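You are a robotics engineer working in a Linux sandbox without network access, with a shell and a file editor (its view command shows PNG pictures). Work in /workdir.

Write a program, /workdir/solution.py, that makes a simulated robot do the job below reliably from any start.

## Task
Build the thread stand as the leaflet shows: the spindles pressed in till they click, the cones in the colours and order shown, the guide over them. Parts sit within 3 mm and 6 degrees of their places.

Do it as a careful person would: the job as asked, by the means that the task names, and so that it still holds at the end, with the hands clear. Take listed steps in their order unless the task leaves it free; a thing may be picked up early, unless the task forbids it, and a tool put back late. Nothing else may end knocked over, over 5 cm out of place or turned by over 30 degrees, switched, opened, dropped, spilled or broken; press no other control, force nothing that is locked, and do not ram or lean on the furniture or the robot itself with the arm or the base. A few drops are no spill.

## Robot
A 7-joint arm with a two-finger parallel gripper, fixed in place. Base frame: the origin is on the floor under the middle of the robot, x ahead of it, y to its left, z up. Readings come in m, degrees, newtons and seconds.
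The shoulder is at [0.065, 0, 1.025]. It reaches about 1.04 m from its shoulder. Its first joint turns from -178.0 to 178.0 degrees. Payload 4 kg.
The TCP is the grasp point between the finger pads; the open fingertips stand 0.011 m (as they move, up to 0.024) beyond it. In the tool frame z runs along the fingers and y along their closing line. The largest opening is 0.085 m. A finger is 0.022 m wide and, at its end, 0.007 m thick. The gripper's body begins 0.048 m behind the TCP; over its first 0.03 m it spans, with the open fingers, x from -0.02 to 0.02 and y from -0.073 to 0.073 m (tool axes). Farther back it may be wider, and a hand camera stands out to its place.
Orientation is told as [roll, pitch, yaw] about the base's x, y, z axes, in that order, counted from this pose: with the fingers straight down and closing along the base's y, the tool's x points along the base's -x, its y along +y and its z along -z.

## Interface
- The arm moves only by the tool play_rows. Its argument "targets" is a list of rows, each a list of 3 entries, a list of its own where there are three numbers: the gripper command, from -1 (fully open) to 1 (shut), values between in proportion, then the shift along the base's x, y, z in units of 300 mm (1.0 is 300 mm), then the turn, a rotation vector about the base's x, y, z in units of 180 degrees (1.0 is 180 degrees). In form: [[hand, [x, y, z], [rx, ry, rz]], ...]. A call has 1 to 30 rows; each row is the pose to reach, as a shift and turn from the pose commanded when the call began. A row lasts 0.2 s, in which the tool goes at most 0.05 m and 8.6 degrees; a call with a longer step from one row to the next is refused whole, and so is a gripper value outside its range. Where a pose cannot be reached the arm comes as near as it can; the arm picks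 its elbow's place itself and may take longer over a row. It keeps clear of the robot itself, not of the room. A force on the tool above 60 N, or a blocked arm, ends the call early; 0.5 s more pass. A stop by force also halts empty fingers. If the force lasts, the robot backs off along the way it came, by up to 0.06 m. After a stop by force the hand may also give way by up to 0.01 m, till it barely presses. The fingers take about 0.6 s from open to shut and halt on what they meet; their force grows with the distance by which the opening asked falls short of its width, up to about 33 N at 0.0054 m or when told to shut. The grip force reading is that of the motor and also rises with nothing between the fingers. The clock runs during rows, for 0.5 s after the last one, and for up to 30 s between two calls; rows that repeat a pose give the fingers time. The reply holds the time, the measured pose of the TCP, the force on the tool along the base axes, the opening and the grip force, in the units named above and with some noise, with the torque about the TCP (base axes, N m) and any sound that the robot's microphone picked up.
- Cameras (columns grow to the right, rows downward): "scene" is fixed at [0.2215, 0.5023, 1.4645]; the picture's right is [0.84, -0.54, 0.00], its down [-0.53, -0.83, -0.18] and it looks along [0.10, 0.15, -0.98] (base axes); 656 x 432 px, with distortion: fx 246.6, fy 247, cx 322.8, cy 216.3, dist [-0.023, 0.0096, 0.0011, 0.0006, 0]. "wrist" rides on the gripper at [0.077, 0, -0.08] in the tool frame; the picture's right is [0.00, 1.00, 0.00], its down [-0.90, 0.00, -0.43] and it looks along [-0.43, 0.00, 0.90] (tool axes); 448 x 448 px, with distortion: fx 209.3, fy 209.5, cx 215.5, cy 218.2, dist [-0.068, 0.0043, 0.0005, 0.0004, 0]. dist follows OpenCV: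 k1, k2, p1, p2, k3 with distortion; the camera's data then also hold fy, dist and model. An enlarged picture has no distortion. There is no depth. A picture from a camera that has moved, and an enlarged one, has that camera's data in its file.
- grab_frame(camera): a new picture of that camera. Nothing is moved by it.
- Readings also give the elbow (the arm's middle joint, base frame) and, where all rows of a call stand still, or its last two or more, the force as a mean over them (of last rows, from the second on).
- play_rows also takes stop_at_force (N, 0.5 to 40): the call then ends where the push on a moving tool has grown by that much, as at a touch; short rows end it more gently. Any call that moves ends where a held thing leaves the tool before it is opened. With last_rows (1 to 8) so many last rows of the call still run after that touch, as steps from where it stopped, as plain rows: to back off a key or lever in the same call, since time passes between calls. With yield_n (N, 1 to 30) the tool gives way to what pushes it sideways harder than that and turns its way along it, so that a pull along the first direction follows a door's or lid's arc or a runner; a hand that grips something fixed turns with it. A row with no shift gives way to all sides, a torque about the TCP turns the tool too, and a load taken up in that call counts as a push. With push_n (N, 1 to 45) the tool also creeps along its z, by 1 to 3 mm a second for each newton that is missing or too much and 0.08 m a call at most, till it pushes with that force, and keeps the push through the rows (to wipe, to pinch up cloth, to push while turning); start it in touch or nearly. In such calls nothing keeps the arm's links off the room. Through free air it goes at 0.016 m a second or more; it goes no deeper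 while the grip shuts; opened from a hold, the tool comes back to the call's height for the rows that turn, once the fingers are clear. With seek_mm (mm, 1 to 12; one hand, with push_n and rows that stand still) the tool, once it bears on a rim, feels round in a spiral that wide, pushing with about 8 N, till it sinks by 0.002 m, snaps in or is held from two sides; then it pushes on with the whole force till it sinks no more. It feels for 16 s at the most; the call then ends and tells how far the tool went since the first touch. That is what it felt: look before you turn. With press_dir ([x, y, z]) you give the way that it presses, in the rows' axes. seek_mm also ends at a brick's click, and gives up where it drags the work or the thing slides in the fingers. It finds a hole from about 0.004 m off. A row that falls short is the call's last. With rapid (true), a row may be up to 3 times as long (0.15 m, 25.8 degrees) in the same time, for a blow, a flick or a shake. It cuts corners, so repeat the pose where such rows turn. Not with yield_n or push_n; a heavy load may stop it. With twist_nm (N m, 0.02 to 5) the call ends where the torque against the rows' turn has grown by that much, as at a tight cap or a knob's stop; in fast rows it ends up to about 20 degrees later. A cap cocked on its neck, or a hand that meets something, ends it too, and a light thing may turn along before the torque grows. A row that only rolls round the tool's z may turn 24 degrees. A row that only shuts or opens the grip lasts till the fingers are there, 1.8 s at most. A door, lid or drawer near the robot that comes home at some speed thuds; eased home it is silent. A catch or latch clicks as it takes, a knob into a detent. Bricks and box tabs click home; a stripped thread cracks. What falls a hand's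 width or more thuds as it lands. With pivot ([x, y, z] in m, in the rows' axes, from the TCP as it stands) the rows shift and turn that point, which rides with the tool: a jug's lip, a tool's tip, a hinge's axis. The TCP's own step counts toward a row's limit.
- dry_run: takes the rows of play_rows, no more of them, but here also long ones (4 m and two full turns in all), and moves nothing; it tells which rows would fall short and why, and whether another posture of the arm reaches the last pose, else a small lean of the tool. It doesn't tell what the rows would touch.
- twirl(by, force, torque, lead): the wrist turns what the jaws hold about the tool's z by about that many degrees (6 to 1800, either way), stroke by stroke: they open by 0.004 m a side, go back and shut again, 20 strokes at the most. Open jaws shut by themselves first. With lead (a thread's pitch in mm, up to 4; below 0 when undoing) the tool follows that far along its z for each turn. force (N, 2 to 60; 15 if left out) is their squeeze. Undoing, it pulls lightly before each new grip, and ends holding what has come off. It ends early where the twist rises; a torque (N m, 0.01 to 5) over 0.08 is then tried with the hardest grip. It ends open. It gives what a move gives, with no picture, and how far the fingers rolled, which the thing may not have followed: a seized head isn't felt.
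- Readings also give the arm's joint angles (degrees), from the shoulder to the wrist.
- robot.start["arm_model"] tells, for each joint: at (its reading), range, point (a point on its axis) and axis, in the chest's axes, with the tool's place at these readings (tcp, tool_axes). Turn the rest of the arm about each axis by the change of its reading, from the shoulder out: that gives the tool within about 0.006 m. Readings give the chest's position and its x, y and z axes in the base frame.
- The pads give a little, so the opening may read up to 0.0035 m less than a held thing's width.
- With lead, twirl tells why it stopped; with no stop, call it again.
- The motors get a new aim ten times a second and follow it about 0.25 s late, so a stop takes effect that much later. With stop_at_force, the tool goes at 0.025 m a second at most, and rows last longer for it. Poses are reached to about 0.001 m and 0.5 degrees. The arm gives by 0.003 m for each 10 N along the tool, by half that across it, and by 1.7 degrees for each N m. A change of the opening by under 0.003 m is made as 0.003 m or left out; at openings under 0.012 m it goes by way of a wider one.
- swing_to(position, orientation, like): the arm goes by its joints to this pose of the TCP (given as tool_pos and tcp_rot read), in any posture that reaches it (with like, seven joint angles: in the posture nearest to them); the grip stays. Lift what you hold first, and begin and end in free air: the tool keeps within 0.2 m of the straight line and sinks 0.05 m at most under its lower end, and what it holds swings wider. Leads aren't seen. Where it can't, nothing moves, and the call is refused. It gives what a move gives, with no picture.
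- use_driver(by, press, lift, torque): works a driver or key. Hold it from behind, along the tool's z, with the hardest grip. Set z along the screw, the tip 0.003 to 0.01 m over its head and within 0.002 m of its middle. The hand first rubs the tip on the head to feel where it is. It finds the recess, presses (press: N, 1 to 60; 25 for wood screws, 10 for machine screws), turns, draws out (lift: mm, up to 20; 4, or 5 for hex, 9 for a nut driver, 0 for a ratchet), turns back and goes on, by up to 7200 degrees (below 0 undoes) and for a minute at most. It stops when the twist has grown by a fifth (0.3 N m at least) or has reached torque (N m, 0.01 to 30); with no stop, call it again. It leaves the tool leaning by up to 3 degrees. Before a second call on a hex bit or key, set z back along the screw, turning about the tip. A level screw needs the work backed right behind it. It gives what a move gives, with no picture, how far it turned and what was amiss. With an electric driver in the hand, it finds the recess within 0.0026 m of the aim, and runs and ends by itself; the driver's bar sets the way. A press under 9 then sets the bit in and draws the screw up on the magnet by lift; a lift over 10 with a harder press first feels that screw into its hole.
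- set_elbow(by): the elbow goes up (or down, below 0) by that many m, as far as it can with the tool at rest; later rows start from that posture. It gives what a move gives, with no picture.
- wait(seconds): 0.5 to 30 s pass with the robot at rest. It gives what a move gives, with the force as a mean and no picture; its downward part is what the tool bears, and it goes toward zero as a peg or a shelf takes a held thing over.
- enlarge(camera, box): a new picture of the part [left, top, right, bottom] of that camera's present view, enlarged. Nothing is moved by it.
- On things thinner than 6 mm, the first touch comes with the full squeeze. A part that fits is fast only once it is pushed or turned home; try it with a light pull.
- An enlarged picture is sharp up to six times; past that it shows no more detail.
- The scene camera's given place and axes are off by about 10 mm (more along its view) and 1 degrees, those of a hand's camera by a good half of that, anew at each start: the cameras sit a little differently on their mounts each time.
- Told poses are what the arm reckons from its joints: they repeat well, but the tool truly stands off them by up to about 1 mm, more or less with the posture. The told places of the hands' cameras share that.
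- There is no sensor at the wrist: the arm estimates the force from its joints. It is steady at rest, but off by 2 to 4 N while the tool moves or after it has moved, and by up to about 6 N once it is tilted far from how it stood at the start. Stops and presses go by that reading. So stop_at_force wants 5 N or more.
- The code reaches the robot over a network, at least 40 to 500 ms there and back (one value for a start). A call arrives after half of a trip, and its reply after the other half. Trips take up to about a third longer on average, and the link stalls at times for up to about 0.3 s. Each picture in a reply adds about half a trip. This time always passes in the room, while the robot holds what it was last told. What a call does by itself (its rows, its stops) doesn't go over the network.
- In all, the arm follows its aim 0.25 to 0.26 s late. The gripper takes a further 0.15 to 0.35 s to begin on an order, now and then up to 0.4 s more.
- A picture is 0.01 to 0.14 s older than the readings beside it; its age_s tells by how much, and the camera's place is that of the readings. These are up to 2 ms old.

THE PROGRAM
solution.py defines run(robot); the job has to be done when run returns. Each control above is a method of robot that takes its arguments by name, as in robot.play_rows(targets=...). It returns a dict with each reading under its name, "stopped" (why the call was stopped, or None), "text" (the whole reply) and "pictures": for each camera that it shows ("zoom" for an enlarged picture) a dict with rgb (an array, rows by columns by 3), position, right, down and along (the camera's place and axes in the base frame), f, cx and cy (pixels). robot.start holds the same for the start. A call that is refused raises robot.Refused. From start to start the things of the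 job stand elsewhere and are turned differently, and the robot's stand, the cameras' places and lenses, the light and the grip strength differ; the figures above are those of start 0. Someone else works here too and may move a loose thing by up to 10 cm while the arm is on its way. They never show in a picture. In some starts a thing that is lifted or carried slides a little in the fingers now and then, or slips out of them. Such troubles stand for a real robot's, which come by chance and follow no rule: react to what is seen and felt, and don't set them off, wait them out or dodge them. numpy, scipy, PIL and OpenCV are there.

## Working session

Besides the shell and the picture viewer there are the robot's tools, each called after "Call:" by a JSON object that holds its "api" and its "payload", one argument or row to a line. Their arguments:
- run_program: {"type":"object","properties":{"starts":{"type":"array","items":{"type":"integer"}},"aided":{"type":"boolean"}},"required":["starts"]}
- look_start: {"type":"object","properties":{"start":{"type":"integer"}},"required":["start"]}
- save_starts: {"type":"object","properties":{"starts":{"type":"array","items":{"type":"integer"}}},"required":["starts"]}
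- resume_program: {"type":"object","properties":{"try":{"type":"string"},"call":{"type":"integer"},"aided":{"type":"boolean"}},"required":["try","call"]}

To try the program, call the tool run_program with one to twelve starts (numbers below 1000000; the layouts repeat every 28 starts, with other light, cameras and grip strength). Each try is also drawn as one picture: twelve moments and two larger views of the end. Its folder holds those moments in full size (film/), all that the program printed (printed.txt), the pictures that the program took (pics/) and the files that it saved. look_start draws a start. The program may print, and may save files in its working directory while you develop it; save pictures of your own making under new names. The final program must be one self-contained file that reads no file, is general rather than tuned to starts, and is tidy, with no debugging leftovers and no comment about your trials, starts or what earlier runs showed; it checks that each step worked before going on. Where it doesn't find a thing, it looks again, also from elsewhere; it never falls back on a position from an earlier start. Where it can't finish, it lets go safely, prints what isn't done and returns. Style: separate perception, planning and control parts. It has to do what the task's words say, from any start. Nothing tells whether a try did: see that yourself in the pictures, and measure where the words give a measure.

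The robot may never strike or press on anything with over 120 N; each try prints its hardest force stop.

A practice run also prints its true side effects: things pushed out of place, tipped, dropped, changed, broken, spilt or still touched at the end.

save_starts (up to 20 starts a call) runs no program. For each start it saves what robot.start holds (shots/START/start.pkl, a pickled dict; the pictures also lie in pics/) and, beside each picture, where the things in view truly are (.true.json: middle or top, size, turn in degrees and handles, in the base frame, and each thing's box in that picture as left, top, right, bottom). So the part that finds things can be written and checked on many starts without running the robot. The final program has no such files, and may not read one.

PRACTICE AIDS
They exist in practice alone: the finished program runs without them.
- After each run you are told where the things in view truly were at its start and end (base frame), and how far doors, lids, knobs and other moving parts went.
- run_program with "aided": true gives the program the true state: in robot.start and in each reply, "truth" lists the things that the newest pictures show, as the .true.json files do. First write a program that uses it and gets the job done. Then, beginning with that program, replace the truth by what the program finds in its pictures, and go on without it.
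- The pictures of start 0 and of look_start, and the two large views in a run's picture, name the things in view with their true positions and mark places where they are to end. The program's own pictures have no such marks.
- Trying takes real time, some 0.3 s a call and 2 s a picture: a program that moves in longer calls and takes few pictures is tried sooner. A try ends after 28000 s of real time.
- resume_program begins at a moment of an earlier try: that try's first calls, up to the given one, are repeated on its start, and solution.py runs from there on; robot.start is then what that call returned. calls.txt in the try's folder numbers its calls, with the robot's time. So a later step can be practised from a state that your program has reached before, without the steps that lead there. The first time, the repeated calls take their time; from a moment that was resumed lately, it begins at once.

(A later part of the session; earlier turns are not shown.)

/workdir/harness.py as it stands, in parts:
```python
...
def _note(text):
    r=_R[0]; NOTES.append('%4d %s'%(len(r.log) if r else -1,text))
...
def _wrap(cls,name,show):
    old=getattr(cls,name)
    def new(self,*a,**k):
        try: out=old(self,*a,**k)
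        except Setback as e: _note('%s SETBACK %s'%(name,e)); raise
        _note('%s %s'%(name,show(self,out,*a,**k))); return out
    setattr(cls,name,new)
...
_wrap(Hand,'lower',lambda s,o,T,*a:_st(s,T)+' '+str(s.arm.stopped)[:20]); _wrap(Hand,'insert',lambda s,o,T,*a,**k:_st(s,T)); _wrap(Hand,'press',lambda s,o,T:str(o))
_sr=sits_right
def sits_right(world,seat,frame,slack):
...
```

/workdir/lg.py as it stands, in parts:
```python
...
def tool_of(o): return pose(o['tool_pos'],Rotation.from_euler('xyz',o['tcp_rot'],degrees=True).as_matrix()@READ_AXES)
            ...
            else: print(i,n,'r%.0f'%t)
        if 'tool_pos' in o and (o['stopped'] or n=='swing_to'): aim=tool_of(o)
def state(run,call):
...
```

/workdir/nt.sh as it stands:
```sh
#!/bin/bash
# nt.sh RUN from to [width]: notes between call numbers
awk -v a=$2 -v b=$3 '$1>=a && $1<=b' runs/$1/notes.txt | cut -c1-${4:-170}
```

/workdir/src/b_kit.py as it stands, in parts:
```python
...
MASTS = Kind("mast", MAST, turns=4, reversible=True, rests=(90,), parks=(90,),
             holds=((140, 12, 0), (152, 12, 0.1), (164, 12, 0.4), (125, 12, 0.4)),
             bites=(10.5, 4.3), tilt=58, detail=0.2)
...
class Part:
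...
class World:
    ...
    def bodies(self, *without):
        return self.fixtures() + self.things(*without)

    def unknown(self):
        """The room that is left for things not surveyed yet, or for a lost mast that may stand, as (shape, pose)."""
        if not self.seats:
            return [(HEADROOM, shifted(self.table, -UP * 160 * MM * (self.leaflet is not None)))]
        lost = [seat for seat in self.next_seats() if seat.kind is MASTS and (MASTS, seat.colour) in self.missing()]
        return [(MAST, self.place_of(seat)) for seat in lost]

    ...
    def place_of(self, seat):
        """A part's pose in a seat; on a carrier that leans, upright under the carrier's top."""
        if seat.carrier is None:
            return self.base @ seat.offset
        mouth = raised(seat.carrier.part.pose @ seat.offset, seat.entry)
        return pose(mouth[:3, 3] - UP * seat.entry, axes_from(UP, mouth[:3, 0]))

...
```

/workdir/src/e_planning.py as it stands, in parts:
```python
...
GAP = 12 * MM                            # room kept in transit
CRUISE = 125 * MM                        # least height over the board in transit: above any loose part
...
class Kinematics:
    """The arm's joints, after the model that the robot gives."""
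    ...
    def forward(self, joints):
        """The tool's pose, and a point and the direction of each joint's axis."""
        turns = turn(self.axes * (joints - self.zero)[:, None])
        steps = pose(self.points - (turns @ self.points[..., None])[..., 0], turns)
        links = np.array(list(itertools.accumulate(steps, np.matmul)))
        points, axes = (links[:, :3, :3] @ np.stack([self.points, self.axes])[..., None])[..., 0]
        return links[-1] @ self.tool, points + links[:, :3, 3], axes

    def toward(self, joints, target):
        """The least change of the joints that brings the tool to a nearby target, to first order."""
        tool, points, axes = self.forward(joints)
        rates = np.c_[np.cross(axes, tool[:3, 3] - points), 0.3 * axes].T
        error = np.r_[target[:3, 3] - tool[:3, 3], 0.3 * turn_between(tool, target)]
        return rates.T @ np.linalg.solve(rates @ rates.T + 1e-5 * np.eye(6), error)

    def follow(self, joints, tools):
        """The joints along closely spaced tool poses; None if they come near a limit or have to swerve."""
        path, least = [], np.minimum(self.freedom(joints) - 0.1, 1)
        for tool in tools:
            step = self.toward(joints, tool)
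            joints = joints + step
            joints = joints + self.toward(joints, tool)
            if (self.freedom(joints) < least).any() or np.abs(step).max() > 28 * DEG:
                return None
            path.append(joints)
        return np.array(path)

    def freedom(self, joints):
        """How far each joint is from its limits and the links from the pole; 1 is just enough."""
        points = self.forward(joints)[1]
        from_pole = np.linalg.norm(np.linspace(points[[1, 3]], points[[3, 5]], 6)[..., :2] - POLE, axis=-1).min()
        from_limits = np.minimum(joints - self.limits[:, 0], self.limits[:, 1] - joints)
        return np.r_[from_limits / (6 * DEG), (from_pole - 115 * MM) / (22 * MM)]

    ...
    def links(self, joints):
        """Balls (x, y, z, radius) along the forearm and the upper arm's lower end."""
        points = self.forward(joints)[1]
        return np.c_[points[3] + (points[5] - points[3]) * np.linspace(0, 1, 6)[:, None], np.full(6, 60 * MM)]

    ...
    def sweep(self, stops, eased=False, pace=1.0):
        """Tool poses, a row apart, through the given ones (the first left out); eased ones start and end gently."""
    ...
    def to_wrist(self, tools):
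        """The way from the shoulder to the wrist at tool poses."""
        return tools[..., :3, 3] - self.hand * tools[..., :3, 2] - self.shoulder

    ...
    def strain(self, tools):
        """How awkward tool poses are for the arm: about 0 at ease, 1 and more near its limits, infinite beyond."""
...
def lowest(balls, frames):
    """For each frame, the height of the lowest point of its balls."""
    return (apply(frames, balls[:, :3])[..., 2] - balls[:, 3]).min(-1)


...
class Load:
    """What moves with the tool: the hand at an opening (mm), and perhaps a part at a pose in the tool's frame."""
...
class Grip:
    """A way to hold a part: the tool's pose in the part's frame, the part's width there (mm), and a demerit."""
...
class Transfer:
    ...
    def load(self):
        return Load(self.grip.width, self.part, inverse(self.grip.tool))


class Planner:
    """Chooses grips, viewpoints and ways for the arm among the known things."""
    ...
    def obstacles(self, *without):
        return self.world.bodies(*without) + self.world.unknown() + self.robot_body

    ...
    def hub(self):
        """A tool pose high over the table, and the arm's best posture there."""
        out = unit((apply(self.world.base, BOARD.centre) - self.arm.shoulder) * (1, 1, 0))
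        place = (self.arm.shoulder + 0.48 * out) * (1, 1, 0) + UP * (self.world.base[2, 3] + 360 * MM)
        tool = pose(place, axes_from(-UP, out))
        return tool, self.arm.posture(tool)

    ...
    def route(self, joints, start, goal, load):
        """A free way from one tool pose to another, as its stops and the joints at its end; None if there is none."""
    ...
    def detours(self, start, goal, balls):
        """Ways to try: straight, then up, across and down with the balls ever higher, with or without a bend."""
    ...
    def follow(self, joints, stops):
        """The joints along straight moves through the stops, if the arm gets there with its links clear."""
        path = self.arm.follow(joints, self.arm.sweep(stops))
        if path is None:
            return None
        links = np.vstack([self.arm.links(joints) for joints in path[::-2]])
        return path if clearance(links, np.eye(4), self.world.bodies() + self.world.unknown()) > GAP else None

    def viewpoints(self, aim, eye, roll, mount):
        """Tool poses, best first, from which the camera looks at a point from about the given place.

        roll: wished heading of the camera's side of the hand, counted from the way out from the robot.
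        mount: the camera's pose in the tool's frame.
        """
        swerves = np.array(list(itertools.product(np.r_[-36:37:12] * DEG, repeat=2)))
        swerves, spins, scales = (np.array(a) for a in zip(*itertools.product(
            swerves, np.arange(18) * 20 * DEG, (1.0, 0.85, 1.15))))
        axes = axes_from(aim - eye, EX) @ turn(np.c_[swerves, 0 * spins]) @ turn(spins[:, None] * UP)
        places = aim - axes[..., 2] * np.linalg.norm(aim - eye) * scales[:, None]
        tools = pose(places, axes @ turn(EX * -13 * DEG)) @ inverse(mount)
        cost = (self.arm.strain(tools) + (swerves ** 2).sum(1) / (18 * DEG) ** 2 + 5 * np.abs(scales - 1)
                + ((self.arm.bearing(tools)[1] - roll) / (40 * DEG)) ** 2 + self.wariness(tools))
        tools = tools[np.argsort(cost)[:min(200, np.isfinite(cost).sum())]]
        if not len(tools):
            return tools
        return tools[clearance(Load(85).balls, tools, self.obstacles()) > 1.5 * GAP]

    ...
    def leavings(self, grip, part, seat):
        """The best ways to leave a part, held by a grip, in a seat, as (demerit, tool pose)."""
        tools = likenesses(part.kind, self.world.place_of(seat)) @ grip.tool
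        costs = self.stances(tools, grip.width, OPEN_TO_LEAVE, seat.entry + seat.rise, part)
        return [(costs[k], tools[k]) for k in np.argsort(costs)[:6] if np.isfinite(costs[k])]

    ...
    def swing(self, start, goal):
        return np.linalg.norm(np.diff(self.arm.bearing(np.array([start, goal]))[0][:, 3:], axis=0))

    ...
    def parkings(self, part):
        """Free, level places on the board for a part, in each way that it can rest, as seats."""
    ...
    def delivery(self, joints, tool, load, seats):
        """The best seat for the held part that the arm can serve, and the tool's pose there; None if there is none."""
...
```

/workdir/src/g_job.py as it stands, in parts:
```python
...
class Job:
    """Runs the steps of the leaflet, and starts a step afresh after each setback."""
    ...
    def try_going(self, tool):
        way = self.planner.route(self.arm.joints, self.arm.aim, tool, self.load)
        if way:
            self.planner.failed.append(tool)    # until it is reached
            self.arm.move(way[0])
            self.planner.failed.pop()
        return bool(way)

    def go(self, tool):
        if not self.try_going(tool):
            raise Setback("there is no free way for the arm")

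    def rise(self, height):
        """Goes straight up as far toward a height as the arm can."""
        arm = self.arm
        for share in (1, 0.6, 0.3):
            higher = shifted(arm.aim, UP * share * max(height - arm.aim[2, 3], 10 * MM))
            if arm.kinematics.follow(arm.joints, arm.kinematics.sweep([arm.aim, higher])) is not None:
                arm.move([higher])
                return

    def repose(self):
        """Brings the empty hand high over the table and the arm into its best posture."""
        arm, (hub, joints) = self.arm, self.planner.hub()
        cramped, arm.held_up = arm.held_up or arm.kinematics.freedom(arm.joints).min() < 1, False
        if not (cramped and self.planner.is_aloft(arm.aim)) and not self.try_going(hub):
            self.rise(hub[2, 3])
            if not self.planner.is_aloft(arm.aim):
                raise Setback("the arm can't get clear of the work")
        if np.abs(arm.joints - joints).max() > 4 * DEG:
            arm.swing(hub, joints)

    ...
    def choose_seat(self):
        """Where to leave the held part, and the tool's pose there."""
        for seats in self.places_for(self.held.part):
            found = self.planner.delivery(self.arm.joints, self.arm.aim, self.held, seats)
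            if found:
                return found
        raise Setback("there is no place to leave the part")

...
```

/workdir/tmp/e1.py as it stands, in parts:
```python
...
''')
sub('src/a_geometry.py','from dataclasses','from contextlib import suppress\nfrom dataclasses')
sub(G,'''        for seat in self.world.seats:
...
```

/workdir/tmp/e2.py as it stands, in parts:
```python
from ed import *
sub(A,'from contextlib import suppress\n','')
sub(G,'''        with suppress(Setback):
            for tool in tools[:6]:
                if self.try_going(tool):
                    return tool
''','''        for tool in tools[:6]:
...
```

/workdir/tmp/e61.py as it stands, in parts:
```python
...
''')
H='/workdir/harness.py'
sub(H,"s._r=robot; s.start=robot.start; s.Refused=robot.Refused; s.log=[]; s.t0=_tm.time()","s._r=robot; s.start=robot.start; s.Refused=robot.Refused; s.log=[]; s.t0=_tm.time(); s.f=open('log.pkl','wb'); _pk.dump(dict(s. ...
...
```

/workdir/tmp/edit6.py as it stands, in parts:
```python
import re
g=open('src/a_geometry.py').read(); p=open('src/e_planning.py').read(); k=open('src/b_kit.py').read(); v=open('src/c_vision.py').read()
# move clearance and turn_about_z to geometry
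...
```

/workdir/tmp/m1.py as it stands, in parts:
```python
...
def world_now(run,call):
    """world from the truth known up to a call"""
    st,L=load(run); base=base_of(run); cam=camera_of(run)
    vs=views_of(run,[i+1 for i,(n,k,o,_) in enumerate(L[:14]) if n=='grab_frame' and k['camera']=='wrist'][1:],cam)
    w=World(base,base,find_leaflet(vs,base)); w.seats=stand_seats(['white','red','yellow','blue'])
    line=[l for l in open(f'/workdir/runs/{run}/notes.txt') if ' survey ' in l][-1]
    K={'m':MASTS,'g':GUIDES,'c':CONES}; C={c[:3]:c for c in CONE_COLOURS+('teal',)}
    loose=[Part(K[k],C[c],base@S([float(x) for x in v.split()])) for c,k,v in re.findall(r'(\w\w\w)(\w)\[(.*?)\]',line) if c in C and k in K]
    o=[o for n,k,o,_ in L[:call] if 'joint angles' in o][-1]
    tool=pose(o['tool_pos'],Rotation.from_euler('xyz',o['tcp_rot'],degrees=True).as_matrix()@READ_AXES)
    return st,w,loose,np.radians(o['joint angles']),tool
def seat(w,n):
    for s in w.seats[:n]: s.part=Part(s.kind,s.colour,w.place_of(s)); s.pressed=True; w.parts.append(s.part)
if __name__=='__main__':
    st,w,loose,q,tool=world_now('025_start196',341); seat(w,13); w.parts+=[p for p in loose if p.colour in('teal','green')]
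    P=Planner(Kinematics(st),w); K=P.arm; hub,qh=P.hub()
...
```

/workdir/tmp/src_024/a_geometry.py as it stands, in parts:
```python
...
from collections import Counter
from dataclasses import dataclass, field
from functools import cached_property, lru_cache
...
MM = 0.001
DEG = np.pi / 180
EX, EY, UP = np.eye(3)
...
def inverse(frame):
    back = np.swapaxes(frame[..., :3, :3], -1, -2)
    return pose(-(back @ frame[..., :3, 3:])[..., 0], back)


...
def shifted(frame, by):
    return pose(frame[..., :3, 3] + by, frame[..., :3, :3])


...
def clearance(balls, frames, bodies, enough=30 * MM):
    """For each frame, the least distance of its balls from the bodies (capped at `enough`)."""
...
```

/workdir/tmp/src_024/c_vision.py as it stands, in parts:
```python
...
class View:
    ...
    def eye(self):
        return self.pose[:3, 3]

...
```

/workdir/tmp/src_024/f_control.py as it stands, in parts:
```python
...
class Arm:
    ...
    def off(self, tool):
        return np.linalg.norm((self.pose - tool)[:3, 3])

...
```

```bash
cd /workdir && cat runs/*/notes.txt 2>/dev/null | grep "stopped " | grep -v "stopped in row [0-9]*: t" | sed 's/^ *[0-9]* *//' | cut -c1-170 | sort | uniq -c | sort -rn | head -20; grep -l "." runs/*/printed.txt | head -0; cat runs/*/printed.txt | grep -i "setback" | cut -c1-150 | sed 's/[0-9]\+/N/g' | sort | uniq -c | sort -rn | head -40
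```

```text
      1 stopped stopped in row 5: it sank and bears again, or is held from two sides; the commanded pose is now the measured one
     81 Setback: no teal guide is at hand
     42 Setback: there is no place to leave the part
     39 Setback: the arm can't get clear of the work
     25 Setback: the part slipped out of the fingers
     14 Setback: the arm was held up (out of reach)
     13 Setback: a part isn't where it was
     12 Setback: the teal guide didn't go home
     12 Setback: the steel spindle didn't find its way in
     11 Setback: there is no free way for the arm
      8 Setback: the black cone holder didn't find its way in
      6 Setback: the arm was held up (stopped in row N: the arm was blocked (arm near the robot's body); the commanded pose is now the measured one)
      5 Setback: there is no way to take the spindle
      5 Setback: the white mast isn't in its seat
      5 Setback: the seat of the teal guide doesn't show clearly
      5 Setback: the fingers didn't close on the part
      4 Setback: no steel spindle is at hand
      4     raise Setback(f"the arm was held up ({self.stopped})")
      3 Setback: the teal guide isn't in its seat
      3 Setback: the hand met something on its way to the part
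      3 <run_path>.Setback: the arm was held up (None)
      2 Setback: there is no way to take the cone holder
      2 Setback: there is no way to take the cone
      2 Setback: the yellow cone doesn't sit right
      2 Setback: the yellow cone didn't go home
      2 Setback: the white mast doesn't sit right
      2 Setback: the robot refused a move (row N steps farther than a row can; nothing moved)
      2 Setback: the part didn't go home
      1 Setback: the yellow cone and its seat don't show clearly
      1 Setback: the white mast didn't find its way in
      1 Setback: the white cone isn't in its seat
      1 Setback: the teal guide isn't where it was left
      1 Setback: the steel spindle can't be pressed home
      1 Setback: the robot refused a move (it found no way there; nothing moved)
      1 Setback: the red cone isn't in its seat
      1 Setback: the red cone doesn't sit right
      1 Setback: the red cone didn't go home
      1 Setback: the part doesn't show in the hand
      1 Setback: the black cone holder and its seat don't show clearly
      1 Setback: the arm was held up (stopped in row N: the arm was blocked (hand on something outside); the commanded pose is now the measured one)
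      1 <run_path>.Setback: the arm was held up (stopped in row N: the arm was blocked (arm near the robot's body); the commanded pose is now the measured one
```

```bash
cd /workdir && ./nt.sh 025_start224 249 290 200; ./py lg.py 025_start224 250 272 | cut -c1-200
```

```text
 249   locate_seated cone 0.95 d[-0.0 -0.0 0.2 0.0 0.1 -0.0]
 249   locate_seated cone 0.95 d[-0.0 -0.1 -0.0 -0.0 0.1 0.0]
 249   sits yellow cone [-0.0 -0.1 -0.0 -0.0 0.1 0.0] True
 249 deliver done
 249 plan red cone c20.6 o25 take[-266.7 116.8 26.6 -121.2 -85.1 -21.4] leave[204.0 -134.3 41.2 166.0 4.8 49.1] PARK
 252   relocate cone 0.70 d[5.0 2.5 0.1 -1.5 1.8 -1.2]
 256   locate_gripped cone 0.63 d[-1.8 -0.5 -0.0 -0.3 1.0 2.6]
 257 take width 52.8
 257 deliver SETBACK there is no place to leave the part
 258 deliver SETBACK there is no place to leave the part
 259 deliver SETBACK there is no place to leave the part
 260 deliver SETBACK there is no place to leave the part
 261 deliver SETBACK there is no place to leave the part
 262 deliver SETBACK there is no place to leave the part
 268 deliver done
 272   locate_seated cone 0.38 d[-2.7 2.7 -2.0 -1.0 -0.9 -0.0]
 272   locate_seated cone 0.26 d[-0.3 2.1 -0.0 -0.0 -0.0 -0.0]
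 272 search whim[-119.9 -92.1 14.1 69.2 69.5 69.4] teag[0.2 -141.8 6.1 -0.0 0.1 0.3] grec[-295.2 -18.5 -0.3 0.0 0.1 39.9] redc[-271.5 108.6 13.6 13.9 125.9 115.7] missing []
 272 plan red cone c22.2 o25 take[-273.9 122.7 25.9 -119.9 -87.1 -20.3] leave[205.3 -132.5 40.9 160.6 8.2 41.5] PARK
 275   relocate cone 0.71 d[-0.5 -0.6 2.8 -1.2 1.9 0.2]
 279   locate_gripped cone 0.70 d[-1.6 0.5 0.0 0.3 1.0 -5.0]
 280 take width 52.8
 283   locate_in_hand cone 0.71 d[-0.1 -0.1 -0.1 -0.1 -0.1 -0.1]
 283   locate_in_hand cone 0.72 d[-0.1 -0.1 0.1 -0.1 -0.2 -0.1]
 283   locate_in_hand cone 0.71 d[-0.1 -0.1 0.1 0.0 -0.2 -0.1]
 283 measure_load 0.2 w52.8
 283   track_base base 0.99 d[0.4 -0.5 0.2 0.0 0.0 0.1]
 285 lower off [-0.0 0.6 -0.5 0.5 -0.1 -0.2] F [0.  0.1 1.4]  stopped in row 8: th
 288   relocate cone 0.76 d[0.7 -1.3 -0.1 -0.8 1.6 1.1]
 288 deliver done
 288 plan red cone c21.6 o20 take[-271.6 128.0 23.2 -123.0 -81.6 -22.9] leave[-204.1 -164.1 33.2 -3.9 -146.7 9.2] PARK
250 play_ t450.3 r1853 23 [-150.7  303.4  -94.4]  p [156.8 810.3 832.7] e [-0.2  0.2 -0.7] [ 0.  -0.1 -0.3] F [0. 0. 0.] w80.1  
251 grab_frame r1855
252 enlarge r1856
253 play_ t454.7 r1869 5 [ 29.6  34.9 -55.8] {'stop_at_force': 7} p [186.8 844.6 776.8] e [ 0.2 -0.4 -0.9] [ 0.1  0.3 -0.2] F [1. 0. 2.] w80.1  
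254 play_ t456.8 r1877 2 [0. 0. 0.]  p [186.9 844.4 777.1] e [ 0.3 -0.6 -0.6] [ 0.   0.3 -0.4] F [1. 0. 1.] w52.8  
255 grab_frame r1878
256 enlarge r1879
257 play_ t460.0 r1892 4 [ 0.  0. 45.] {'stop_at_force': 14} p [186.  844.8 822. ] e [-0.6 -0.2 -0.7] [-0.1 -0.1 -0.3] F [ 1. -0.  0.] w52.8  
258 wait t471.0 r1949 0  {'seconds': 1} p [186.7 844.7 822.2] e [ 0.1 -0.3 -0.5] [-0.1 -0.1 -0.4] F [ 1. -1. -1.] w52.8  
259 wait t482.2 r2011 0  {'seconds': 1} p [186.8 844.8 822.3] e [ 0.2 -0.2 -0.4] [-0.1 -0.1 -0.4] F [ 0. -0. -1.] w52.8  
260 wait t493.4 r2068 0  {'seconds': 1} p [186.7 844.8 822.2] e [ 0.1 -0.2 -0.5] [-0.1 -0.1 -0.4] F [ 0. -1. -1.] w52.8  
261 wait t501.8 r2116 0  {'seconds': 1} p [186.7 844.8 822.2] e [ 0.1 -0.2 -0.5] [-0.1 -0.1 -0.4] F [ 0. -0. -1.] w52.8  
262 wait t510.2 r2167 0  {'seconds': 1} p [186.8 844.8 822.3] e [ 0.2 -0.2 -0.4] [-0.1 -0.1 -0.4] F [ 0. -0. -1.] w52.8  
263 wait t518.8 r2215 0  {'seconds': 1} p [186.7 844.8 822.3] e [ 0.1 -0.2 -0.4] [-0.1 -0.1 -0.4] F [ 0. -0. -1.] w52.8  
264 play_ t520.0 r2220 2 [0. 0. 0.]  p [186.7 844.7 822.2] e [ 0.1 -0.3 -0.5] [-0.1 -0.1 -0.4] F [ 0. -0. -1.] w52.8  
265 play_ t523.2 r2233 5 [  0.   0. -73.] {'stop_at_force': 7} p [186.1 845.3 777. ] e [-0.5  0.3 27.3] [ 0.3 -0.1 -0.3] F [-1. -1.  0.] w52.8  stopped in row 5: 
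266 play_ t525.5 r2240 7 [-23.2 -29.   59.3]  p [163.3 815.7 836.5] e [ 0.4 -0.6  0.2] [-0.3  0.1 -0. ] F [ 1. -2. -0.] w68.0  
267 grab_frame r2241
268 enlarge r2242
269 play_ t529.7 r2252 16 [-22.1 -43.3 136.9]  p [141.7 772.4 973.1] e [ 0.9 -0.6 -0.2] [-0.1 -0.1 -0.3] F [ 0.  0. -1.] w84.7  
270 grab_frame r2253
271 play_ t532.9 r2261 12 [ 49.1 -22.1   1.2]  p [190.3 750.7 974.6] e [ 0.4 -0.2  0.2] [-0.3  0.   0.2] F [-1.  0.  0.] w84.7  
272 grab_frame r2263
```

```bash
cd /workdir && cat > tmp/m2.py <<'E'
from m1 import *
def state(run,call,planned,reloc):
    st,w,loose,q,tool=world_now(run,call); seat(w,8)
    for s in w.seats[8:12]:
        if s.colour!='red': s.part=Part(s.kind,s.colour,w.place_of(s)); w.parts.append(s.part)
    w.parts+=[p for p in loose if p.colour in('teal','green') or p.kind is MASTS]
    _,L=load(run)
    t=[t for n,k,o,_ in L[:call] for t in o.get('truth',[]) if 'red thread' in t['name']][-1]
    return st,w,loose,q,tool,t,L
if __name__=='__main__':
    st,w,loose,q,tool,t,L=state('025_start224',257,0,0)
    red=[p for p in loose if p.colour=='red'][0]; print(t, fmt(inverse(w.base)@red.pose), fmt(inverse(w.base)@w.leaflet))
    red.pose=shifted(red.pose,t['middle']-red.middle); w.parts.append(red)
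    P=Planner(Kinematics(st),w); K=P.arm
    take=tool_of(L[253][2]); load=Load(55,red,inverse(take)@red.pose)
    print('q',np.degrees(q).round(),K.freedom(q).round(1),'strain',K.strain(tool),np.linalg.norm(K.to_wrist(tool))/(K.upper+K.fore))
    seats=P.parkings(red); grip=Grip(inverse(load.held),55)
    ways=sorted([(c+1.5*P.swing(tool,l),s,l) for s in seats for c,l in P.leavings(grip,red,s)],key=lambda x:x[0]); print(len(seats),len(ways))
    for c,s,l in ways[:6]:
        goal=shifted(l,UP*(s.entry+s.rise)); bodies,balls=P.obstacles(red),load.balls
        at_ends=min(clearance(balls,np.array([tool,goal]),bodies).min()-1.5*MM,GAP); why=Counter(); best=-1
        for stops in P.detours(tool,goal,balls):
            sweeps=[K.sweep(p,pace=.35) for p in itertools.pairwise(stops)]; level=np.concatenate(sweeps[1:-1] or sweeps)
            if lowest(balls,level).min()<w.base[2,3]+CRUISE: why['low']+=1; continue
            a=clearance(balls,level,bodies).min(); best=max(best,a)
            if a<GAP: why['level']+=1; continue
            if clearance(balls,np.concatenate([sweeps[0],sweeps[-1]]),bodies).min()<at_ends: why['ends %.0f %.0f'%(clearance(balls,sweeps[0],bodies).min()/MM,clearance(balls,sweeps[-1],bodies).min()/MM)]+=1; continue
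            if K.follow(q,K.sweep(stops)) is None: why['follow']+=1; continue
            why['links' if P.follow(q,stops) is None else 'ok']+=1
        print('%.1f'%c,fmt(inverse(w.base)@l),'ends %.1f'%(at_ends/MM),dict(why),'%.1f'%(best/MM))
E
cd tmp && ../py m2.py
```

```text
{'name': 'red thread cone', 'centre': [0.217, 0.868, 0.806], 'size': [0.056, 0.053, 0.11], 'yaw': -62.0, 'tilt': 97, 'foot_top_z': [0.762, 0.85]} [-262.7  103.9   15.     7.6  132.8  114.8] [ 5.41 87.   -3.53  0.01 -0.07  1.02]Traceback (most recent call last):
  File "/workdir/tmp/m2.py", line 13, in <module>
    red.pose=shifted(red.pose,t['middle']-red.middle); w.parts.append(red)
                              ~^^^^^^^^^^
KeyError: 'middle'
```

```bash
cd /workdir && python3 - <<'E'
p='tmp/m2.py'; s=open(p).read()
s=s.replace("red.pose=shifted(red.pose,t['middle']-red.middle); w.parts.append(red)","red.pose=shifted(red.pose,(np.array(t['centre'])-red.middle)*(1,1,0)); w.parts.append(red)")
open(p,'w').write(s)
E
cd tmp && ../py m2.py
```

```text
{'name': 'red thread cone', 'centre': [0.217, 0.868, 0.806], 'size': [0.056, 0.053, 0.11], 'yaw': -62.0, 'tilt': 97, 'foot_top_z': [0.762, 0.85]} [-262.7  103.9   15.     7.6  132.8  114.8] [ 5.41 87.   -3.53  0.01 -0.07  1.02]
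q [ 84.  77. -24.  23.  47.  60. -78.] [15.1  8.2 25.2  1.8 21.3  9.5 16.2  1.8] strain inf 0.9860203974036227
21 65
0.3 [-212.22 -170.35   41.88 -117.82  -90.9   -18.63] ends 12.0 {'low': 21, 'follow': 13, 'level': 1, 'ends 12 30': 4, 'ends 11 30': 4, 'ends 9 30': 4, 'ends 8 30': 4, 'ends 7 30': 4} 30.0
0.4 [-214.13 -170.37   41.73 -117.92  -96.12  -26.44] ends 12.0 {'low': 20, 'follow': 11, 'level': 1, 'ends 12 30': 4, 'ends 11 30': 4, 'ends 9 30': 4, 'ends 8 30': 4, 'ends 7 30': 4} 30.0
0.5 [-216.   -170.42   41.33 -117.59 -101.2   -34.46] ends 12.0 {'low': 18, 'follow': 11, 'level': 1, 'ends 12 30': 4, 'ends 11 30': 4, 'ends 9 30': 4, 'ends 8 30': 4, 'ends 7 30': 4} 30.0
0.7 [-217.8  -170.49   40.69 -116.81 -106.12  -42.7 ] ends 12.0 {'low': 18, 'follow': 11, 'level': 1, 'ends 12 30': 4, 'ends 11 30': 4, 'ends 9 30': 4, 'ends 8 30': 4, 'ends 7 30': 4} 30.0
0.8 [-219.5  -170.6    39.83 -115.55 -110.87  -51.16] ends 12.0 {'low': 18, 'follow': 11, 'level': 1, 'ends 12 30': 4, 'ends 11 30': 4, 'ends 9 30': 4, 'ends 8 30': 4, 'ends 7 30': 4} 30.0
1.0 [-221.07 -170.73   38.75 -113.78 -115.41  -59.82] ends 12.0 {'low': 18, 'follow': 11, 'level': 1, 'ends 12 30': 4, 'ends 11 30': 4, 'ends 9 30': 4, 'ends 8 30': 4} 30.0
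```

```bash
cd /workdir && cat >> tmp/m2.py <<'E'
    c,s,l=ways[0]; goal=shifted(l,UP*(s.entry+s.rise))
    for stops in P.detours(tool,goal,balls):
        sweeps=[K.sweep(p,pace=.35) for p in itertools.pairwise(stops)]; level=np.concatenate(sweeps[1:-1] or sweeps)
        if lowest(balls,level).min()<w.base[2,3]+CRUISE: continue
        joints=q; least=np.minimum(K.freedom(q)-.1,1); T=K.sweep(stops); out='ok'
        for i,tl in enumerate(T):
            step=K.toward(joints,tl); joints=joints+step; joints=joints+K.toward(joints,tl)
            if (K.freedom(joints)<least).any() or np.abs(step).max()>28*DEG: out='%d/%d %s %s'%(i,len(T),K.freedom(joints).round(1),np.degrees(joints).round()); break
        print(len(stops),((stops[1]-tool)[:3,3]/MM).round(),'%.0f'%(clearance(balls,sweeps[0],bodies).min()/MM),out)
E
cd tmp && ../py m2.py | tail -32
```

```text
5 [ -1. -25. 108.] 16 8/12 [14.1 14.8 25.8  9.3 19.9 11.9 10.5  1. ] [  90.   37.  -20.   89.   55.   45. -112.]
4 [ -1. -36. 148.] 13 9/13 [14.  15.7 25.2  9.  20.3 11.3 10.6  1. ] [  91.   32.  -24.   91.   53.   49. -111.]
5 [ -1. -31. 128.] 13 9/13 [13.8 15.5 25.5  8.7 20.  11.7 10.2  0.8] [  92.   33.  -22.   93.   55.   47. -114.]
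5 [ -1. -25. 108.] 16 8/12 [14.  14.6 25.7  9.6 20.  11.7 10.5  0.9] [  91.   38.  -21.   87.   55.   47. -112.]
5 [ -1. -25. 108.] 16 9/13 [14.  14.6 25.8  9.7 20.  11.8 10.6  0.9] [  91.   38.  -20.   87.   55.   46. -111.]
5 [ -1. -25. 108.] 16 9/12 [13.7 15.3 25.7  8.4 19.7 12.1  9.6  0.7] [  93.   34.  -21.   94.   57.   45. -117.]
5 [ -1. -36. 148.] 13 10/14 [14.  15.7 25.2  9.  20.3 11.3 10.6  1. ] [  91.   32.  -24.   91.   53.   49. -111.]
4 [ -1. -50. 188.] 12 12/15 [13.8 15.2 25.5  8.4 19.5 12.   9.6  0.8] [  92.   35.  -22.   94.   58.   45. -118.]
5 [ -1. -31. 128.] 13 9/13 [13.8 15.5 25.5  8.7 20.  11.7 10.2  0.8] [  92.   33.  -22.   93.   55.   47. -114.]
5 [ -1. -31. 128.] 13 9/14 [14.1 14.8 25.5  9.9 20.3 11.4 11.   1. ] [  90.   37.  -22.   86.   53.   48. -109.]
5 [ -1. -31. 128.] 13 9/13 [13.9 15.5 25.4  8.7 20.  11.6 10.1  0.9] [  92.   33.  -22.   93.   55.   47. -114.]
5 [ -1. -36. 148.] 13 10/14 [14.  15.7 25.2  9.  20.3 11.3 10.6  1. ] [  91.   32.  -24.   91.   53.   49. -111.]
5 [ -1. -36. 148.] 13 11/14 [13.8 15.2 25.6  8.4 19.5 12.   9.6  0.8] [  92.   35.  -22.   94.   58.   45. -118.]
5 [ -1. -50. 188.] 12 13/16 [13.8 15.2 25.6  8.4 19.5 12.   9.6  0.8] [  92.   35.  -22.   94.   58.   45. -118.]
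4 [ -2. -66. 228.] 11 14/17 [13.9 15.2 25.4  8.4 19.5 11.9  9.5  0.8] [  92.   35.  -22.   94.   58.   45. -118.]
5 [ -1. -50. 188.] 12 13/16 [13.8 15.2 25.6  8.4 19.5 12.   9.6  0.8] [  92.   35.  -22.   94.   58.   45. -118.]
5 [ -1. -50. 188.] 12 13/16 [13.9 15.2 25.4  8.4 19.4 11.9  9.5  0.9] [  92.   35.  -22.   94.   58.   46. -118.]
5 [ -2. -66. 228.] 11 15/18 [13.9 15.2 25.5  8.4 19.5 11.9  9.5  0.8] [  92.   35.  -22.   94.   58.   45. -118.]
4 [ -3. -85. 268.] 9 16/19 [13.9 15.2 25.4  8.4 19.4 11.9  9.5  0.9] [  91.   35.  -23.   94.   58.   46. -118.]
5 [ -2. -66. 228.] 11 14/17 [13.9 15.2 25.5  8.4 19.5 11.9  9.5  0.8] [  92.   35.  -22.   94.   58.   45. -118.]
5 [ -2. -66. 228.] 11 15/18 [14.  15.2 25.3  8.4 19.4 11.9  9.5  0.9] [  91.   35.  -23.   94.   59.   46. -118.]
5 [ -3. -85. 268.] 9 17/20 [13.9 15.2 25.4  8.4 19.5 11.9  9.5  0.8] [  92.   35.  -22.   94.   58.   46. -118.]
4 [  -3. -107.  308.] 8 17/20 [13.9 15.2 25.3  8.4 19.4 11.9  9.5  0.9] [  91.   35.  -23.   94.   59.   46. -118.]
5 [ -3. -85. 268.] 9 16/19 [13.9 15.2 25.4  8.4 19.5 11.9  9.5  0.9] [  92.   35.  -22.   94.   58.   46. -118.]
5 [ -3. -85. 268.] 9 16/19 [14.  15.2 25.2  8.4 19.3 11.8  9.5  0.9] [  91.   35.  -24.   94.   59.   46. -118.]
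5 [  -3. -107.  308.] 8 18/21 [13.9 15.2 25.4  8.4 19.4 11.9  9.5  0.9] [  92.   35.  -22.   94.   58.   46. -118.]
4 [  -4. -132.  348.] 7 18/21 [14.  15.3 25.2  8.6 19.6 11.7  9.8  1. ] [  91.   34.  -24.   94.   57.   47. -116.]
5 [  -3. -107.  308.] 8 18/21 [13.9 15.2 25.4  8.4 19.4 11.9  9.5  0.9] [  92.   35.  -23.   94.   58.   46. -118.]
5 [  -3. -107.  308.] 8 18/21 [14.  15.2 25.2  8.4 19.3 11.8  9.4  0.9] [  91.   35.  -24.   94.   59.   46. -118.]
5 [  -4. -132.  348.] 7 19/22 [14.  15.3 25.3  8.6 19.7 11.7  9.8  0.9] [  91.   34.  -23.   94.   57.   47. -116.]
5 [  -4. -132.  348.] 7 19/22 [14.  15.3 25.3  8.6 19.7 11.7  9.8  0.9] [  91.   34.  -23.   94.   57.   47. -116.]
5 [  -4. -132.  348.] 7 19/21 [13.7 14.7 25.6  8.1 18.6 12.4  8.5  0.7] [  93.   38.  -21.   97.   63.   43. -124.]
```

```bash
cd /workdir && cat > tmp/m3.py <<'E'
from m2 import *
def null(K,q):
    tool,points,axes=K.forward(q); rates=np.c_[np.cross(axes,tool[:3,3]-points),.3*axes].T
    n=np.linalg.svd(rates)[2][-1]; return -n*np.sign(n[2])
def swivels(K,q,step=15*DEG,n=10):
    tool=K.forward(q)[0]; out=[]
    for _ in range(n):
        q2=q+null(K,q)*step
        for _ in range(2): q2=q2+K.toward(q2,tool)
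        dev=np.linalg.norm((K.forward((q+q2)/2)[0]-tool)[:3,3]); q=q2; out.append((q,dev))
    return out
st,w,loose,q,tool=world_now('025_start196',341); seat(w,13); w.parts+=[p for p in loose if p.colour in('teal','green')]
P=Planner(Kinematics(st),w); K=P.arm; hub,qh=P.hub(); print('best',np.degrees(qh).round())
for q2,dev in swivels(K,q): print(np.degrees(q2).round(),K.freedom(q2).round(1),'%.1f'%(dev/MM),P.route(q2,tool,hub,Load(25)) is not None,'%.0f'%(clearance(K.links(q2),np.eye(4),w.bodies(),.1)/MM))
st,w,loose,q,tool,t,L=state('025_start224',257,0,0)
red=[p for p in loose if p.colour=='red'][0]; red.pose=shifted(red.pose,(np.array(t['centre'])-red.middle)*(1,1,0)); w.parts.append(red)
P=Planner(Kinematics(st),w); K=P.arm; take=tool_of(L[253][2]); load=Load(55,red,inverse(take)@red.pose); seats=P.parkings(red)
for q2,dev in swivels(K,q,n=6): print(np.degrees(q2).round(),K.freedom(q2).round(1),'%.1f'%(dev/MM),P.delivery(q2,tool,load,seats) is not None,'%.0f'%(clearance(K.links(q2),np.eye(4),w.bodies(),.1)/MM),flush=True)
E
cd tmp && ../py m3.py; cd ..; ./py - <<'E'
from lg import *
for run in ('025_start196','025_start190'):
    st,L=load(run); t=0; q=st['joint angles']
    for i,(n,k,o,_) in enumerate(L,1):
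        if n=='swing_to': print(i,'dt %.1f'%(o['time_s']-t),np.round(q),'like',np.round(k['like']),'got',np.round(o['joint angles']),'|',o['text'][:200].replace('\n',' '))
        if 'time_s' in o: t=o['time_s']
        if 'joint angles' in o: q=o['joint angles']
E
```

```text
best [ 47.  29. -45.  64.  20.  94. -15.]
[  84.   32.   -7.  126.  124.   53. -157.] [15.1 15.7 28.   3.2  8.5 10.7  3.   1.7] 0.8 True 100
[  76.   33.  -18.  125.  123.   58. -153.] [16.4 15.5 26.2  3.3  8.7  9.9  3.7  2.5] 0.8 True 100
[  69.   35.  -28.  125.  122.   63. -149.] [17.7 15.1 24.4  3.3  8.8  9.   4.4  3.1] 0.9 True 100
[  62.   39.  -39.  125.  122.   69. -145.] [18.9 14.5 22.7  3.4  8.8  8.   5.   3.6] 1.1 True 100
[  55.   43.  -49.  125.  123.   76. -141.] [19.9 13.8 21.   3.4  8.7  6.9  5.7  3.9] 1.2 True 100
[  50.   48.  -59.  125.  124.   83. -136.] [20.8 12.9 19.4  3.4  8.5  5.7  6.5  4.1] 1.3 True 100
[  47.   55.  -67.  124.  126.   91. -131.] [21.4 11.9 17.9  3.4  8.2  4.4  7.4  4.1] 1.4 True 100
[  44.   62.  -75.  124.  128.   99. -125.] [21.8 10.7 16.6  3.4  7.8  3.1  8.3  4.1] 1.4 False 100
[  43.   69.  -83.  124.  132.  106. -119.] [22.   9.5 15.4  3.4  7.2  1.8  9.4  4.1] 1.5 False 100
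[  43.   77.  -90.  124.  137.  114. -112.] [22.   8.2 14.2  3.4  6.4  0.6 10.5  4.1] 1.6 False 100
[ 83.  78. -34.  23.  58.  62. -79.] [15.4  8.  23.5  1.8 19.5  9.2 15.9  2. ] 0.7 True 100
[ 82.  79. -44.  22.  68.  64. -81.] [15.6  7.8 21.8  1.7 17.8  8.9 15.7  2.2] 0.7 True 100
[ 81.  80. -54.  22.  79.  66. -81.] [15.7  7.6 20.1  1.7 16.   8.5 15.6  2.3] 0.7 True 100
[ 80.  82. -65.  22.  89.  68. -82.] [15.8  7.3 18.4  1.7 14.3  8.2 15.5  2.4] 0.7 True 100
[ 80.  84. -75.  22. 100.  70. -82.] [15.9  7.  16.6  1.7 12.6  7.8 15.6  2.4] 0.7 True 100
[ 79.  86. -86.  22. 110.  73. -81.] [15.9  6.7 14.9  1.7 10.9  7.4 15.6  2.4] 0.7 True 100
2 dt 5.0 [ 76.  16. -48.  84.  12.  84.  56.] like [ 46.  29. -45.  64.  20.  94. -15.] got [ 46.  29. -46.  64.  20.  94. -15.] | time_s: 5.0 tool_pos: [0.2219, 0.4519, 1.1102] tcp_rot: [0.1, 0.0, -109.0] wrist_force: [-0.5, 1.5, 0.5] wrist_torque: [-0.4, 0.16, 0.23] width: 0.0853 grip_force: 0.1 joint angles: [45.9, 29.2, -45.5
122 dt 1.4 [ 43.  32. -55.  64.  26.  96. -19.] like [ 47.  29. -45.  64.  20.  94. -15.] got [ 47.  29. -46.  64.  20.  94. -15.] | time_s: 225.6 tool_pos: [0.2112, 0.456, 1.1098] tcp_rot: [-0.1, 0.1, -107.7] wrist_force: [-0.9, 0.6, -0.4] wrist_torque: [-0.17, -0.05, 0.28] width: 0.0463 grip_force: 0.1 joint angles: [46.9, 29.2, 
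314 dt 2.2 [ 62.  24. -16.  65.   6.  92.  -4.] like [ 47.  29. -45.  64.  20.  94. -15.] got [ 48.  29. -45.  64.  20.  94. -15.] | time_s: 636.3 tool_pos: [0.2123, 0.4556, 1.1098] tcp_rot: [0.1, -0.1, -107.9] wrist_force: [0.2, 0.1, -0.6] wrist_torque: [-0.23, 0.11, 0.16] width: 0.0848 grip_force: 0.0 joint angles: [47.5, 29.1, -
3 dt 8.4 [127. -41.  79.  83.  41. 102. 139.] like [-38.  30. -45.  63.  20.  95. -16.] got [-36.  29. -42.  63.  19.  94. -14.] | time_s: 10.1 tool_pos: [0.5288, -0.1164, 1.1105] tcp_rot: [-0.1, -0.1, 165.7] wrist_force: [0.2, 3.7, 0.5] wrist_torque: [-0.47, 0.26, 0.14] width: 0.0851 grip_force: 0.1 joint angles: [-36.4, 28.8, -
323 dt 1.8 [-46.  35. -64.  63.  32.  98. -24.] like [-39.  30. -45.  63.  20.  95. -16.] got [-37.  29. -42.  63.  19.  94. -15.] | time_s: 534.5 tool_pos: [0.5271, -0.1227, 1.1099] tcp_rot: [0.1, -0.2, 164.6] wrist_force: [-0.2, 1.7, 0.7] wrist_torque: [-0.36, -0.03, -0.22] width: 0.0851 grip_force: 0.0 joint angles: [-37.3, 28.9
```

```bash
cd /workdir && rm -rf tmp/src_025 && cp -r src tmp/src_025 && python3 - <<'E'
def edit(p,*pairs):
    s=open(p).read()
    for a,b in pairs:
        assert s.count(a)==1,a; s=s.replace(a,b)
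    open(p,'w').write(s)
edit('src/e_planning.py',
('''    def toward(self, joints, target):
        """The least change of the joints that brings the tool to a nearby target, to first order."""
        tool, points, axes = self.forward(joints)
        rates = np.c_[np.cross(axes, tool[:3, 3] - points), 0.3 * axes].T
''','''    def rates(self, joints):
        """The tool's pose, and how it shifts and turns with each joint."""
        tool, points, axes = self.forward(joints)
        return tool, np.c_[np.cross(axes, tool[:3, 3] - points), 0.3 * axes].T

    def toward(self, joints, target):
        """The least change of the joints that brings the tool to a nearby target, to first order."""
        tool, rates = self.rates(joints)
'''),
('''    def follow(self, joints, tools):
        """The joints along closely''','''    def swivelled(self, joints):
        """The joints after the elbow has swung a step away from the pole, with the tool at rest."""
        tool, rates = self.rates(joints)
        idle = np.linalg.svd(rates)[2][-1]
        joints = joints - idle * np.sign(idle[2]) * 20 * DEG
        return joints + self.toward(joints, tool)

    def follow(self, joints, tools):
        """The joints along closely'''),
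('''    def viewpoints(self, aim, eye, roll, mount):''','''    def swivels(self, joints):
        """Postures, a step apart, that take the elbow as far from the pole as is good, with the tool at rest."""
        postures, least = [], np.minimum(self.arm.freedom(joints) - 0.1, 1)
        while len(postures) < 6 and joints[2] > -40 * DEG:
            joints = self.arm.swivelled(joints)
            if (self.arm.freedom(joints) < least).any() or not self.links_clear([joints]):
                break
            postures.append(joints)
        return postures

    def viewpoints(self, aim, eye, roll, mount):'''),
('''        path = self.arm.follow(joints, self.arm.sweep(stops))
        if path is None:
            return None
        links = np.vstack([self.arm.links(joints) for joints in path[::-2]])
        return path if clearance(links, np.eye(4), self.world.bodies() + self.world.unknown()) > GAP else None
''','''        path = self.arm.follow(joints, self.arm.sweep(stops))
        return path if path is not None and self.links_clear(path[::-2]) else None

    def links_clear(self, postures):
        links = np.vstack([self.arm.links(joints) for joints in postures])
        return clearance(links, np.eye(4), self.world.bodies() + self.world.unknown()) > GAP
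'''))
edit('src/g_job.py',
('''    def go(self, tool):
        if not self.try_going(tool):
''','''    def insist(self, attempt):
        """The outcome of an attempt; if it fails and the elbow has a better place, that of a second one from there."""
        outcome = attempt()
        postures = [] if outcome else self.planner.swivels(self.arm.joints)
        for joints in postures:
            self.arm.swing(self.arm.aim, joints)
        return attempt() if postures else outcome

    def go(self, tool):
        if not self.insist(lambda: self.try_going(tool)):
'''),
('''        arm = self.arm
        for share in (1, 0.6, 0.3):
            higher = shifted(arm.aim, UP * share * max(height - arm.aim[2, 3], 10 * MM))
''','''        arm = self.arm
        for share in (1, 0.6, 0.3, 0):
            higher = shifted(arm.aim, UP * max(share * (height - arm.aim[2, 3]), 8 * MM))
'''),
("and not self.try_going(hub):","and not self.insist(lambda: self.try_going(hub)):"),
("found = self.planner.delivery(self.arm.joints, self.arm.aim, self.held, seats)","found = self.insist(lambda: self.planner.delivery(self.arm.joints, self.arm.aim, self.held, seats))"))
s=open('harness.py').read()
s=s.replace("_sr=sits_right","_wrap(Arm,'swing',lambda s,o,T,q:'like %s got %s off %.1f'%(np.degrees(q).round(),np.degrees(s.joints).round(),s.off(T)/MM))\n_sr=sits_right")
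open('harness.py','w').write(s)
E
awk 'length>120 {print FILENAME": "FNR": "length}' src/*.py; cat tests.py
```

```text
_TEST={}
def _near(r,p): return np.abs(np.array(r.start['tool_pos'])-p).max()<0.0015
_ins=Hand.insert
def _insert(self,tool,seat,foot,tries):
    if _TEST.get('short') and seat.kind.clicks and _TEST['short'].pop(0):
        _note('TEST short'); self.arm.clicked=False
        self.arm.feel(shifted(tool,UP*(seat.entry+OVER)),-UP,creep(seat.entry+OVER-6*MM),7); return True
    if seat.kind is MASTS and _TEST.get('beside'):
        off=_TEST['base']()[:3,:3]@np.array(_TEST.pop('beside'))*MM; _note('TEST beside')
        self.arm.move([shifted(tool,off+UP*(seat.entry+OVER))]); self.lower(shifted(tool,off),seat.entry,foot); return True
    return _ins(self,tool,seat,foot,tries)
Hand.insert=_insert
_carry=Job.carry
def _dropping(self):
    k=self.held.part.kind.name
    if k in _TEST.get('drop',[]):
        _TEST['drop'].remove(k); _note('TEST drop '+k)
        leave=self.choose_seat()[1]
        way=self.planner.route(self.arm.joints,self.arm.aim,shifted(leave,UP*(self.bound_for.entry+Seat.rise)),self.held)
        tools=self.arm.kinematics.sweep([self.arm.aim]+list(way[0]),eased=True)
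        self.arm.play(tools[:max(1,int(len(tools)*_TEST['at']))])
        self.arm.opening=FULL_WIDTH; hw,self.arm.held_width=self.arm.held_width,None
        self.arm.play(np.array([self.arm.aim]*4)); self.arm.held_width=hw; self.arm.opening=0
        self.arm.play(np.array([self.arm.aim]*2))
    return _carry(self)
Job.carry=_dropping
_check=Job.check
def _blind(self,seat,views,slack):
    if seat.kind is MASTS and _TEST.pop('blind',0): _note('TEST blind'); return
    return _check(self,seat,views,slack)
Job.check=_blind
_take=Job.take
def _watch(self,way):
    _TEST['base']=lambda:self.world.base
    _take(self,way)
    if way.grip.cost>50:
        for _ in range(2):
            self.arm.wait(2); _note('WATCH'); self.measure_load(self.eyes.look_at(way.part.kind,self.arm.pose@self.held.held))
Job.take=_watch
_run2=run
def run(robot):
    _TEST.clear()
    for p,t in _CASES:
        if _near(robot,p): _TEST.update(copy.deepcopy(t)); print('test',t)
    _run2(robot)
_CASES=[((0.1856,0.4126,1.0625),dict(beside=(-21,0,0),blind=1)),
        ((0.5018,0.0077,0.9942),dict(beside=(21,0,0)))]
```

```bash
cd /workdir && sed -n 1,30p src/a_geometry.py && python3 - <<'E'
def edit(p,*pairs):
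    s=open(p).read()
    for a,b in pairs:
        assert s.count(a)==1,a; s=s.replace(a,b)
    open(p,'w').write(s)
edit('src/g_job.py',('''        for joints in postures:
            self.arm.swing(self.arm.aim, joints)
''','''        with suppress(Setback):
            for joints in postures:
                self.arm.swing(self.arm.aim, joints)
'''))
edit('src/a_geometry.py',("from dataclasses import","from contextlib import suppress\nfrom dataclasses import"))
E
cat > tests2.py <<'E'
_insist=Job.insist
_FORCE=[False]
def _forced(self,attempt):
    if not _FORCE[0]: return _insist(self,attempt)
    first=[bool(self.planner.swivels(self.arm.joints))]
    def a():
        if first and first.pop(): _note('TEST swivel'); return None
        return attempt()
    return _insist(self,a)
Job.insist=_forced
_run2=run
def run(robot):
    _FORCE[0]=any(np.abs(np.array(robot.start['tool_pos'])-p).max()<0.0015 for p in ((0.1856,0.4126,1.0625),(0.5018,0.0077,0.9942)))
    print('forced',_FORCE[0]); _run2(robot)
E
python3 build.py harness.py tests2.py
```

```text
"""Builds the thread stand of the leaflet: spindles, cone holders, cones, mast and guide.

The file has five parts: geometry and the shapes of the kit, perception, planning, control, and the job.
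Lengths are in metres and poses are 4 x 4 matrices in the robot's base frame unless a name says otherwise.
"""
import copy
import itertools
from collections import Counter
from dataclasses import dataclass, field
from functools import cached_property, lru_cache

import cv2
import numpy as np
from scipy.spatial.transform import Rotation

# ======================================================================================================
# Geometry
# ======================================================================================================

MM = 0.001
DEG = np.pi / 180
EX, EY, UP = np.eye(3)


def unit(v):
    return v / np.maximum(np.linalg.norm(v, axis=-1, keepdims=True), 1e-12)


def turn(rotvec):
    rotvec = np.array(rotvec, float)
2468 lines
```

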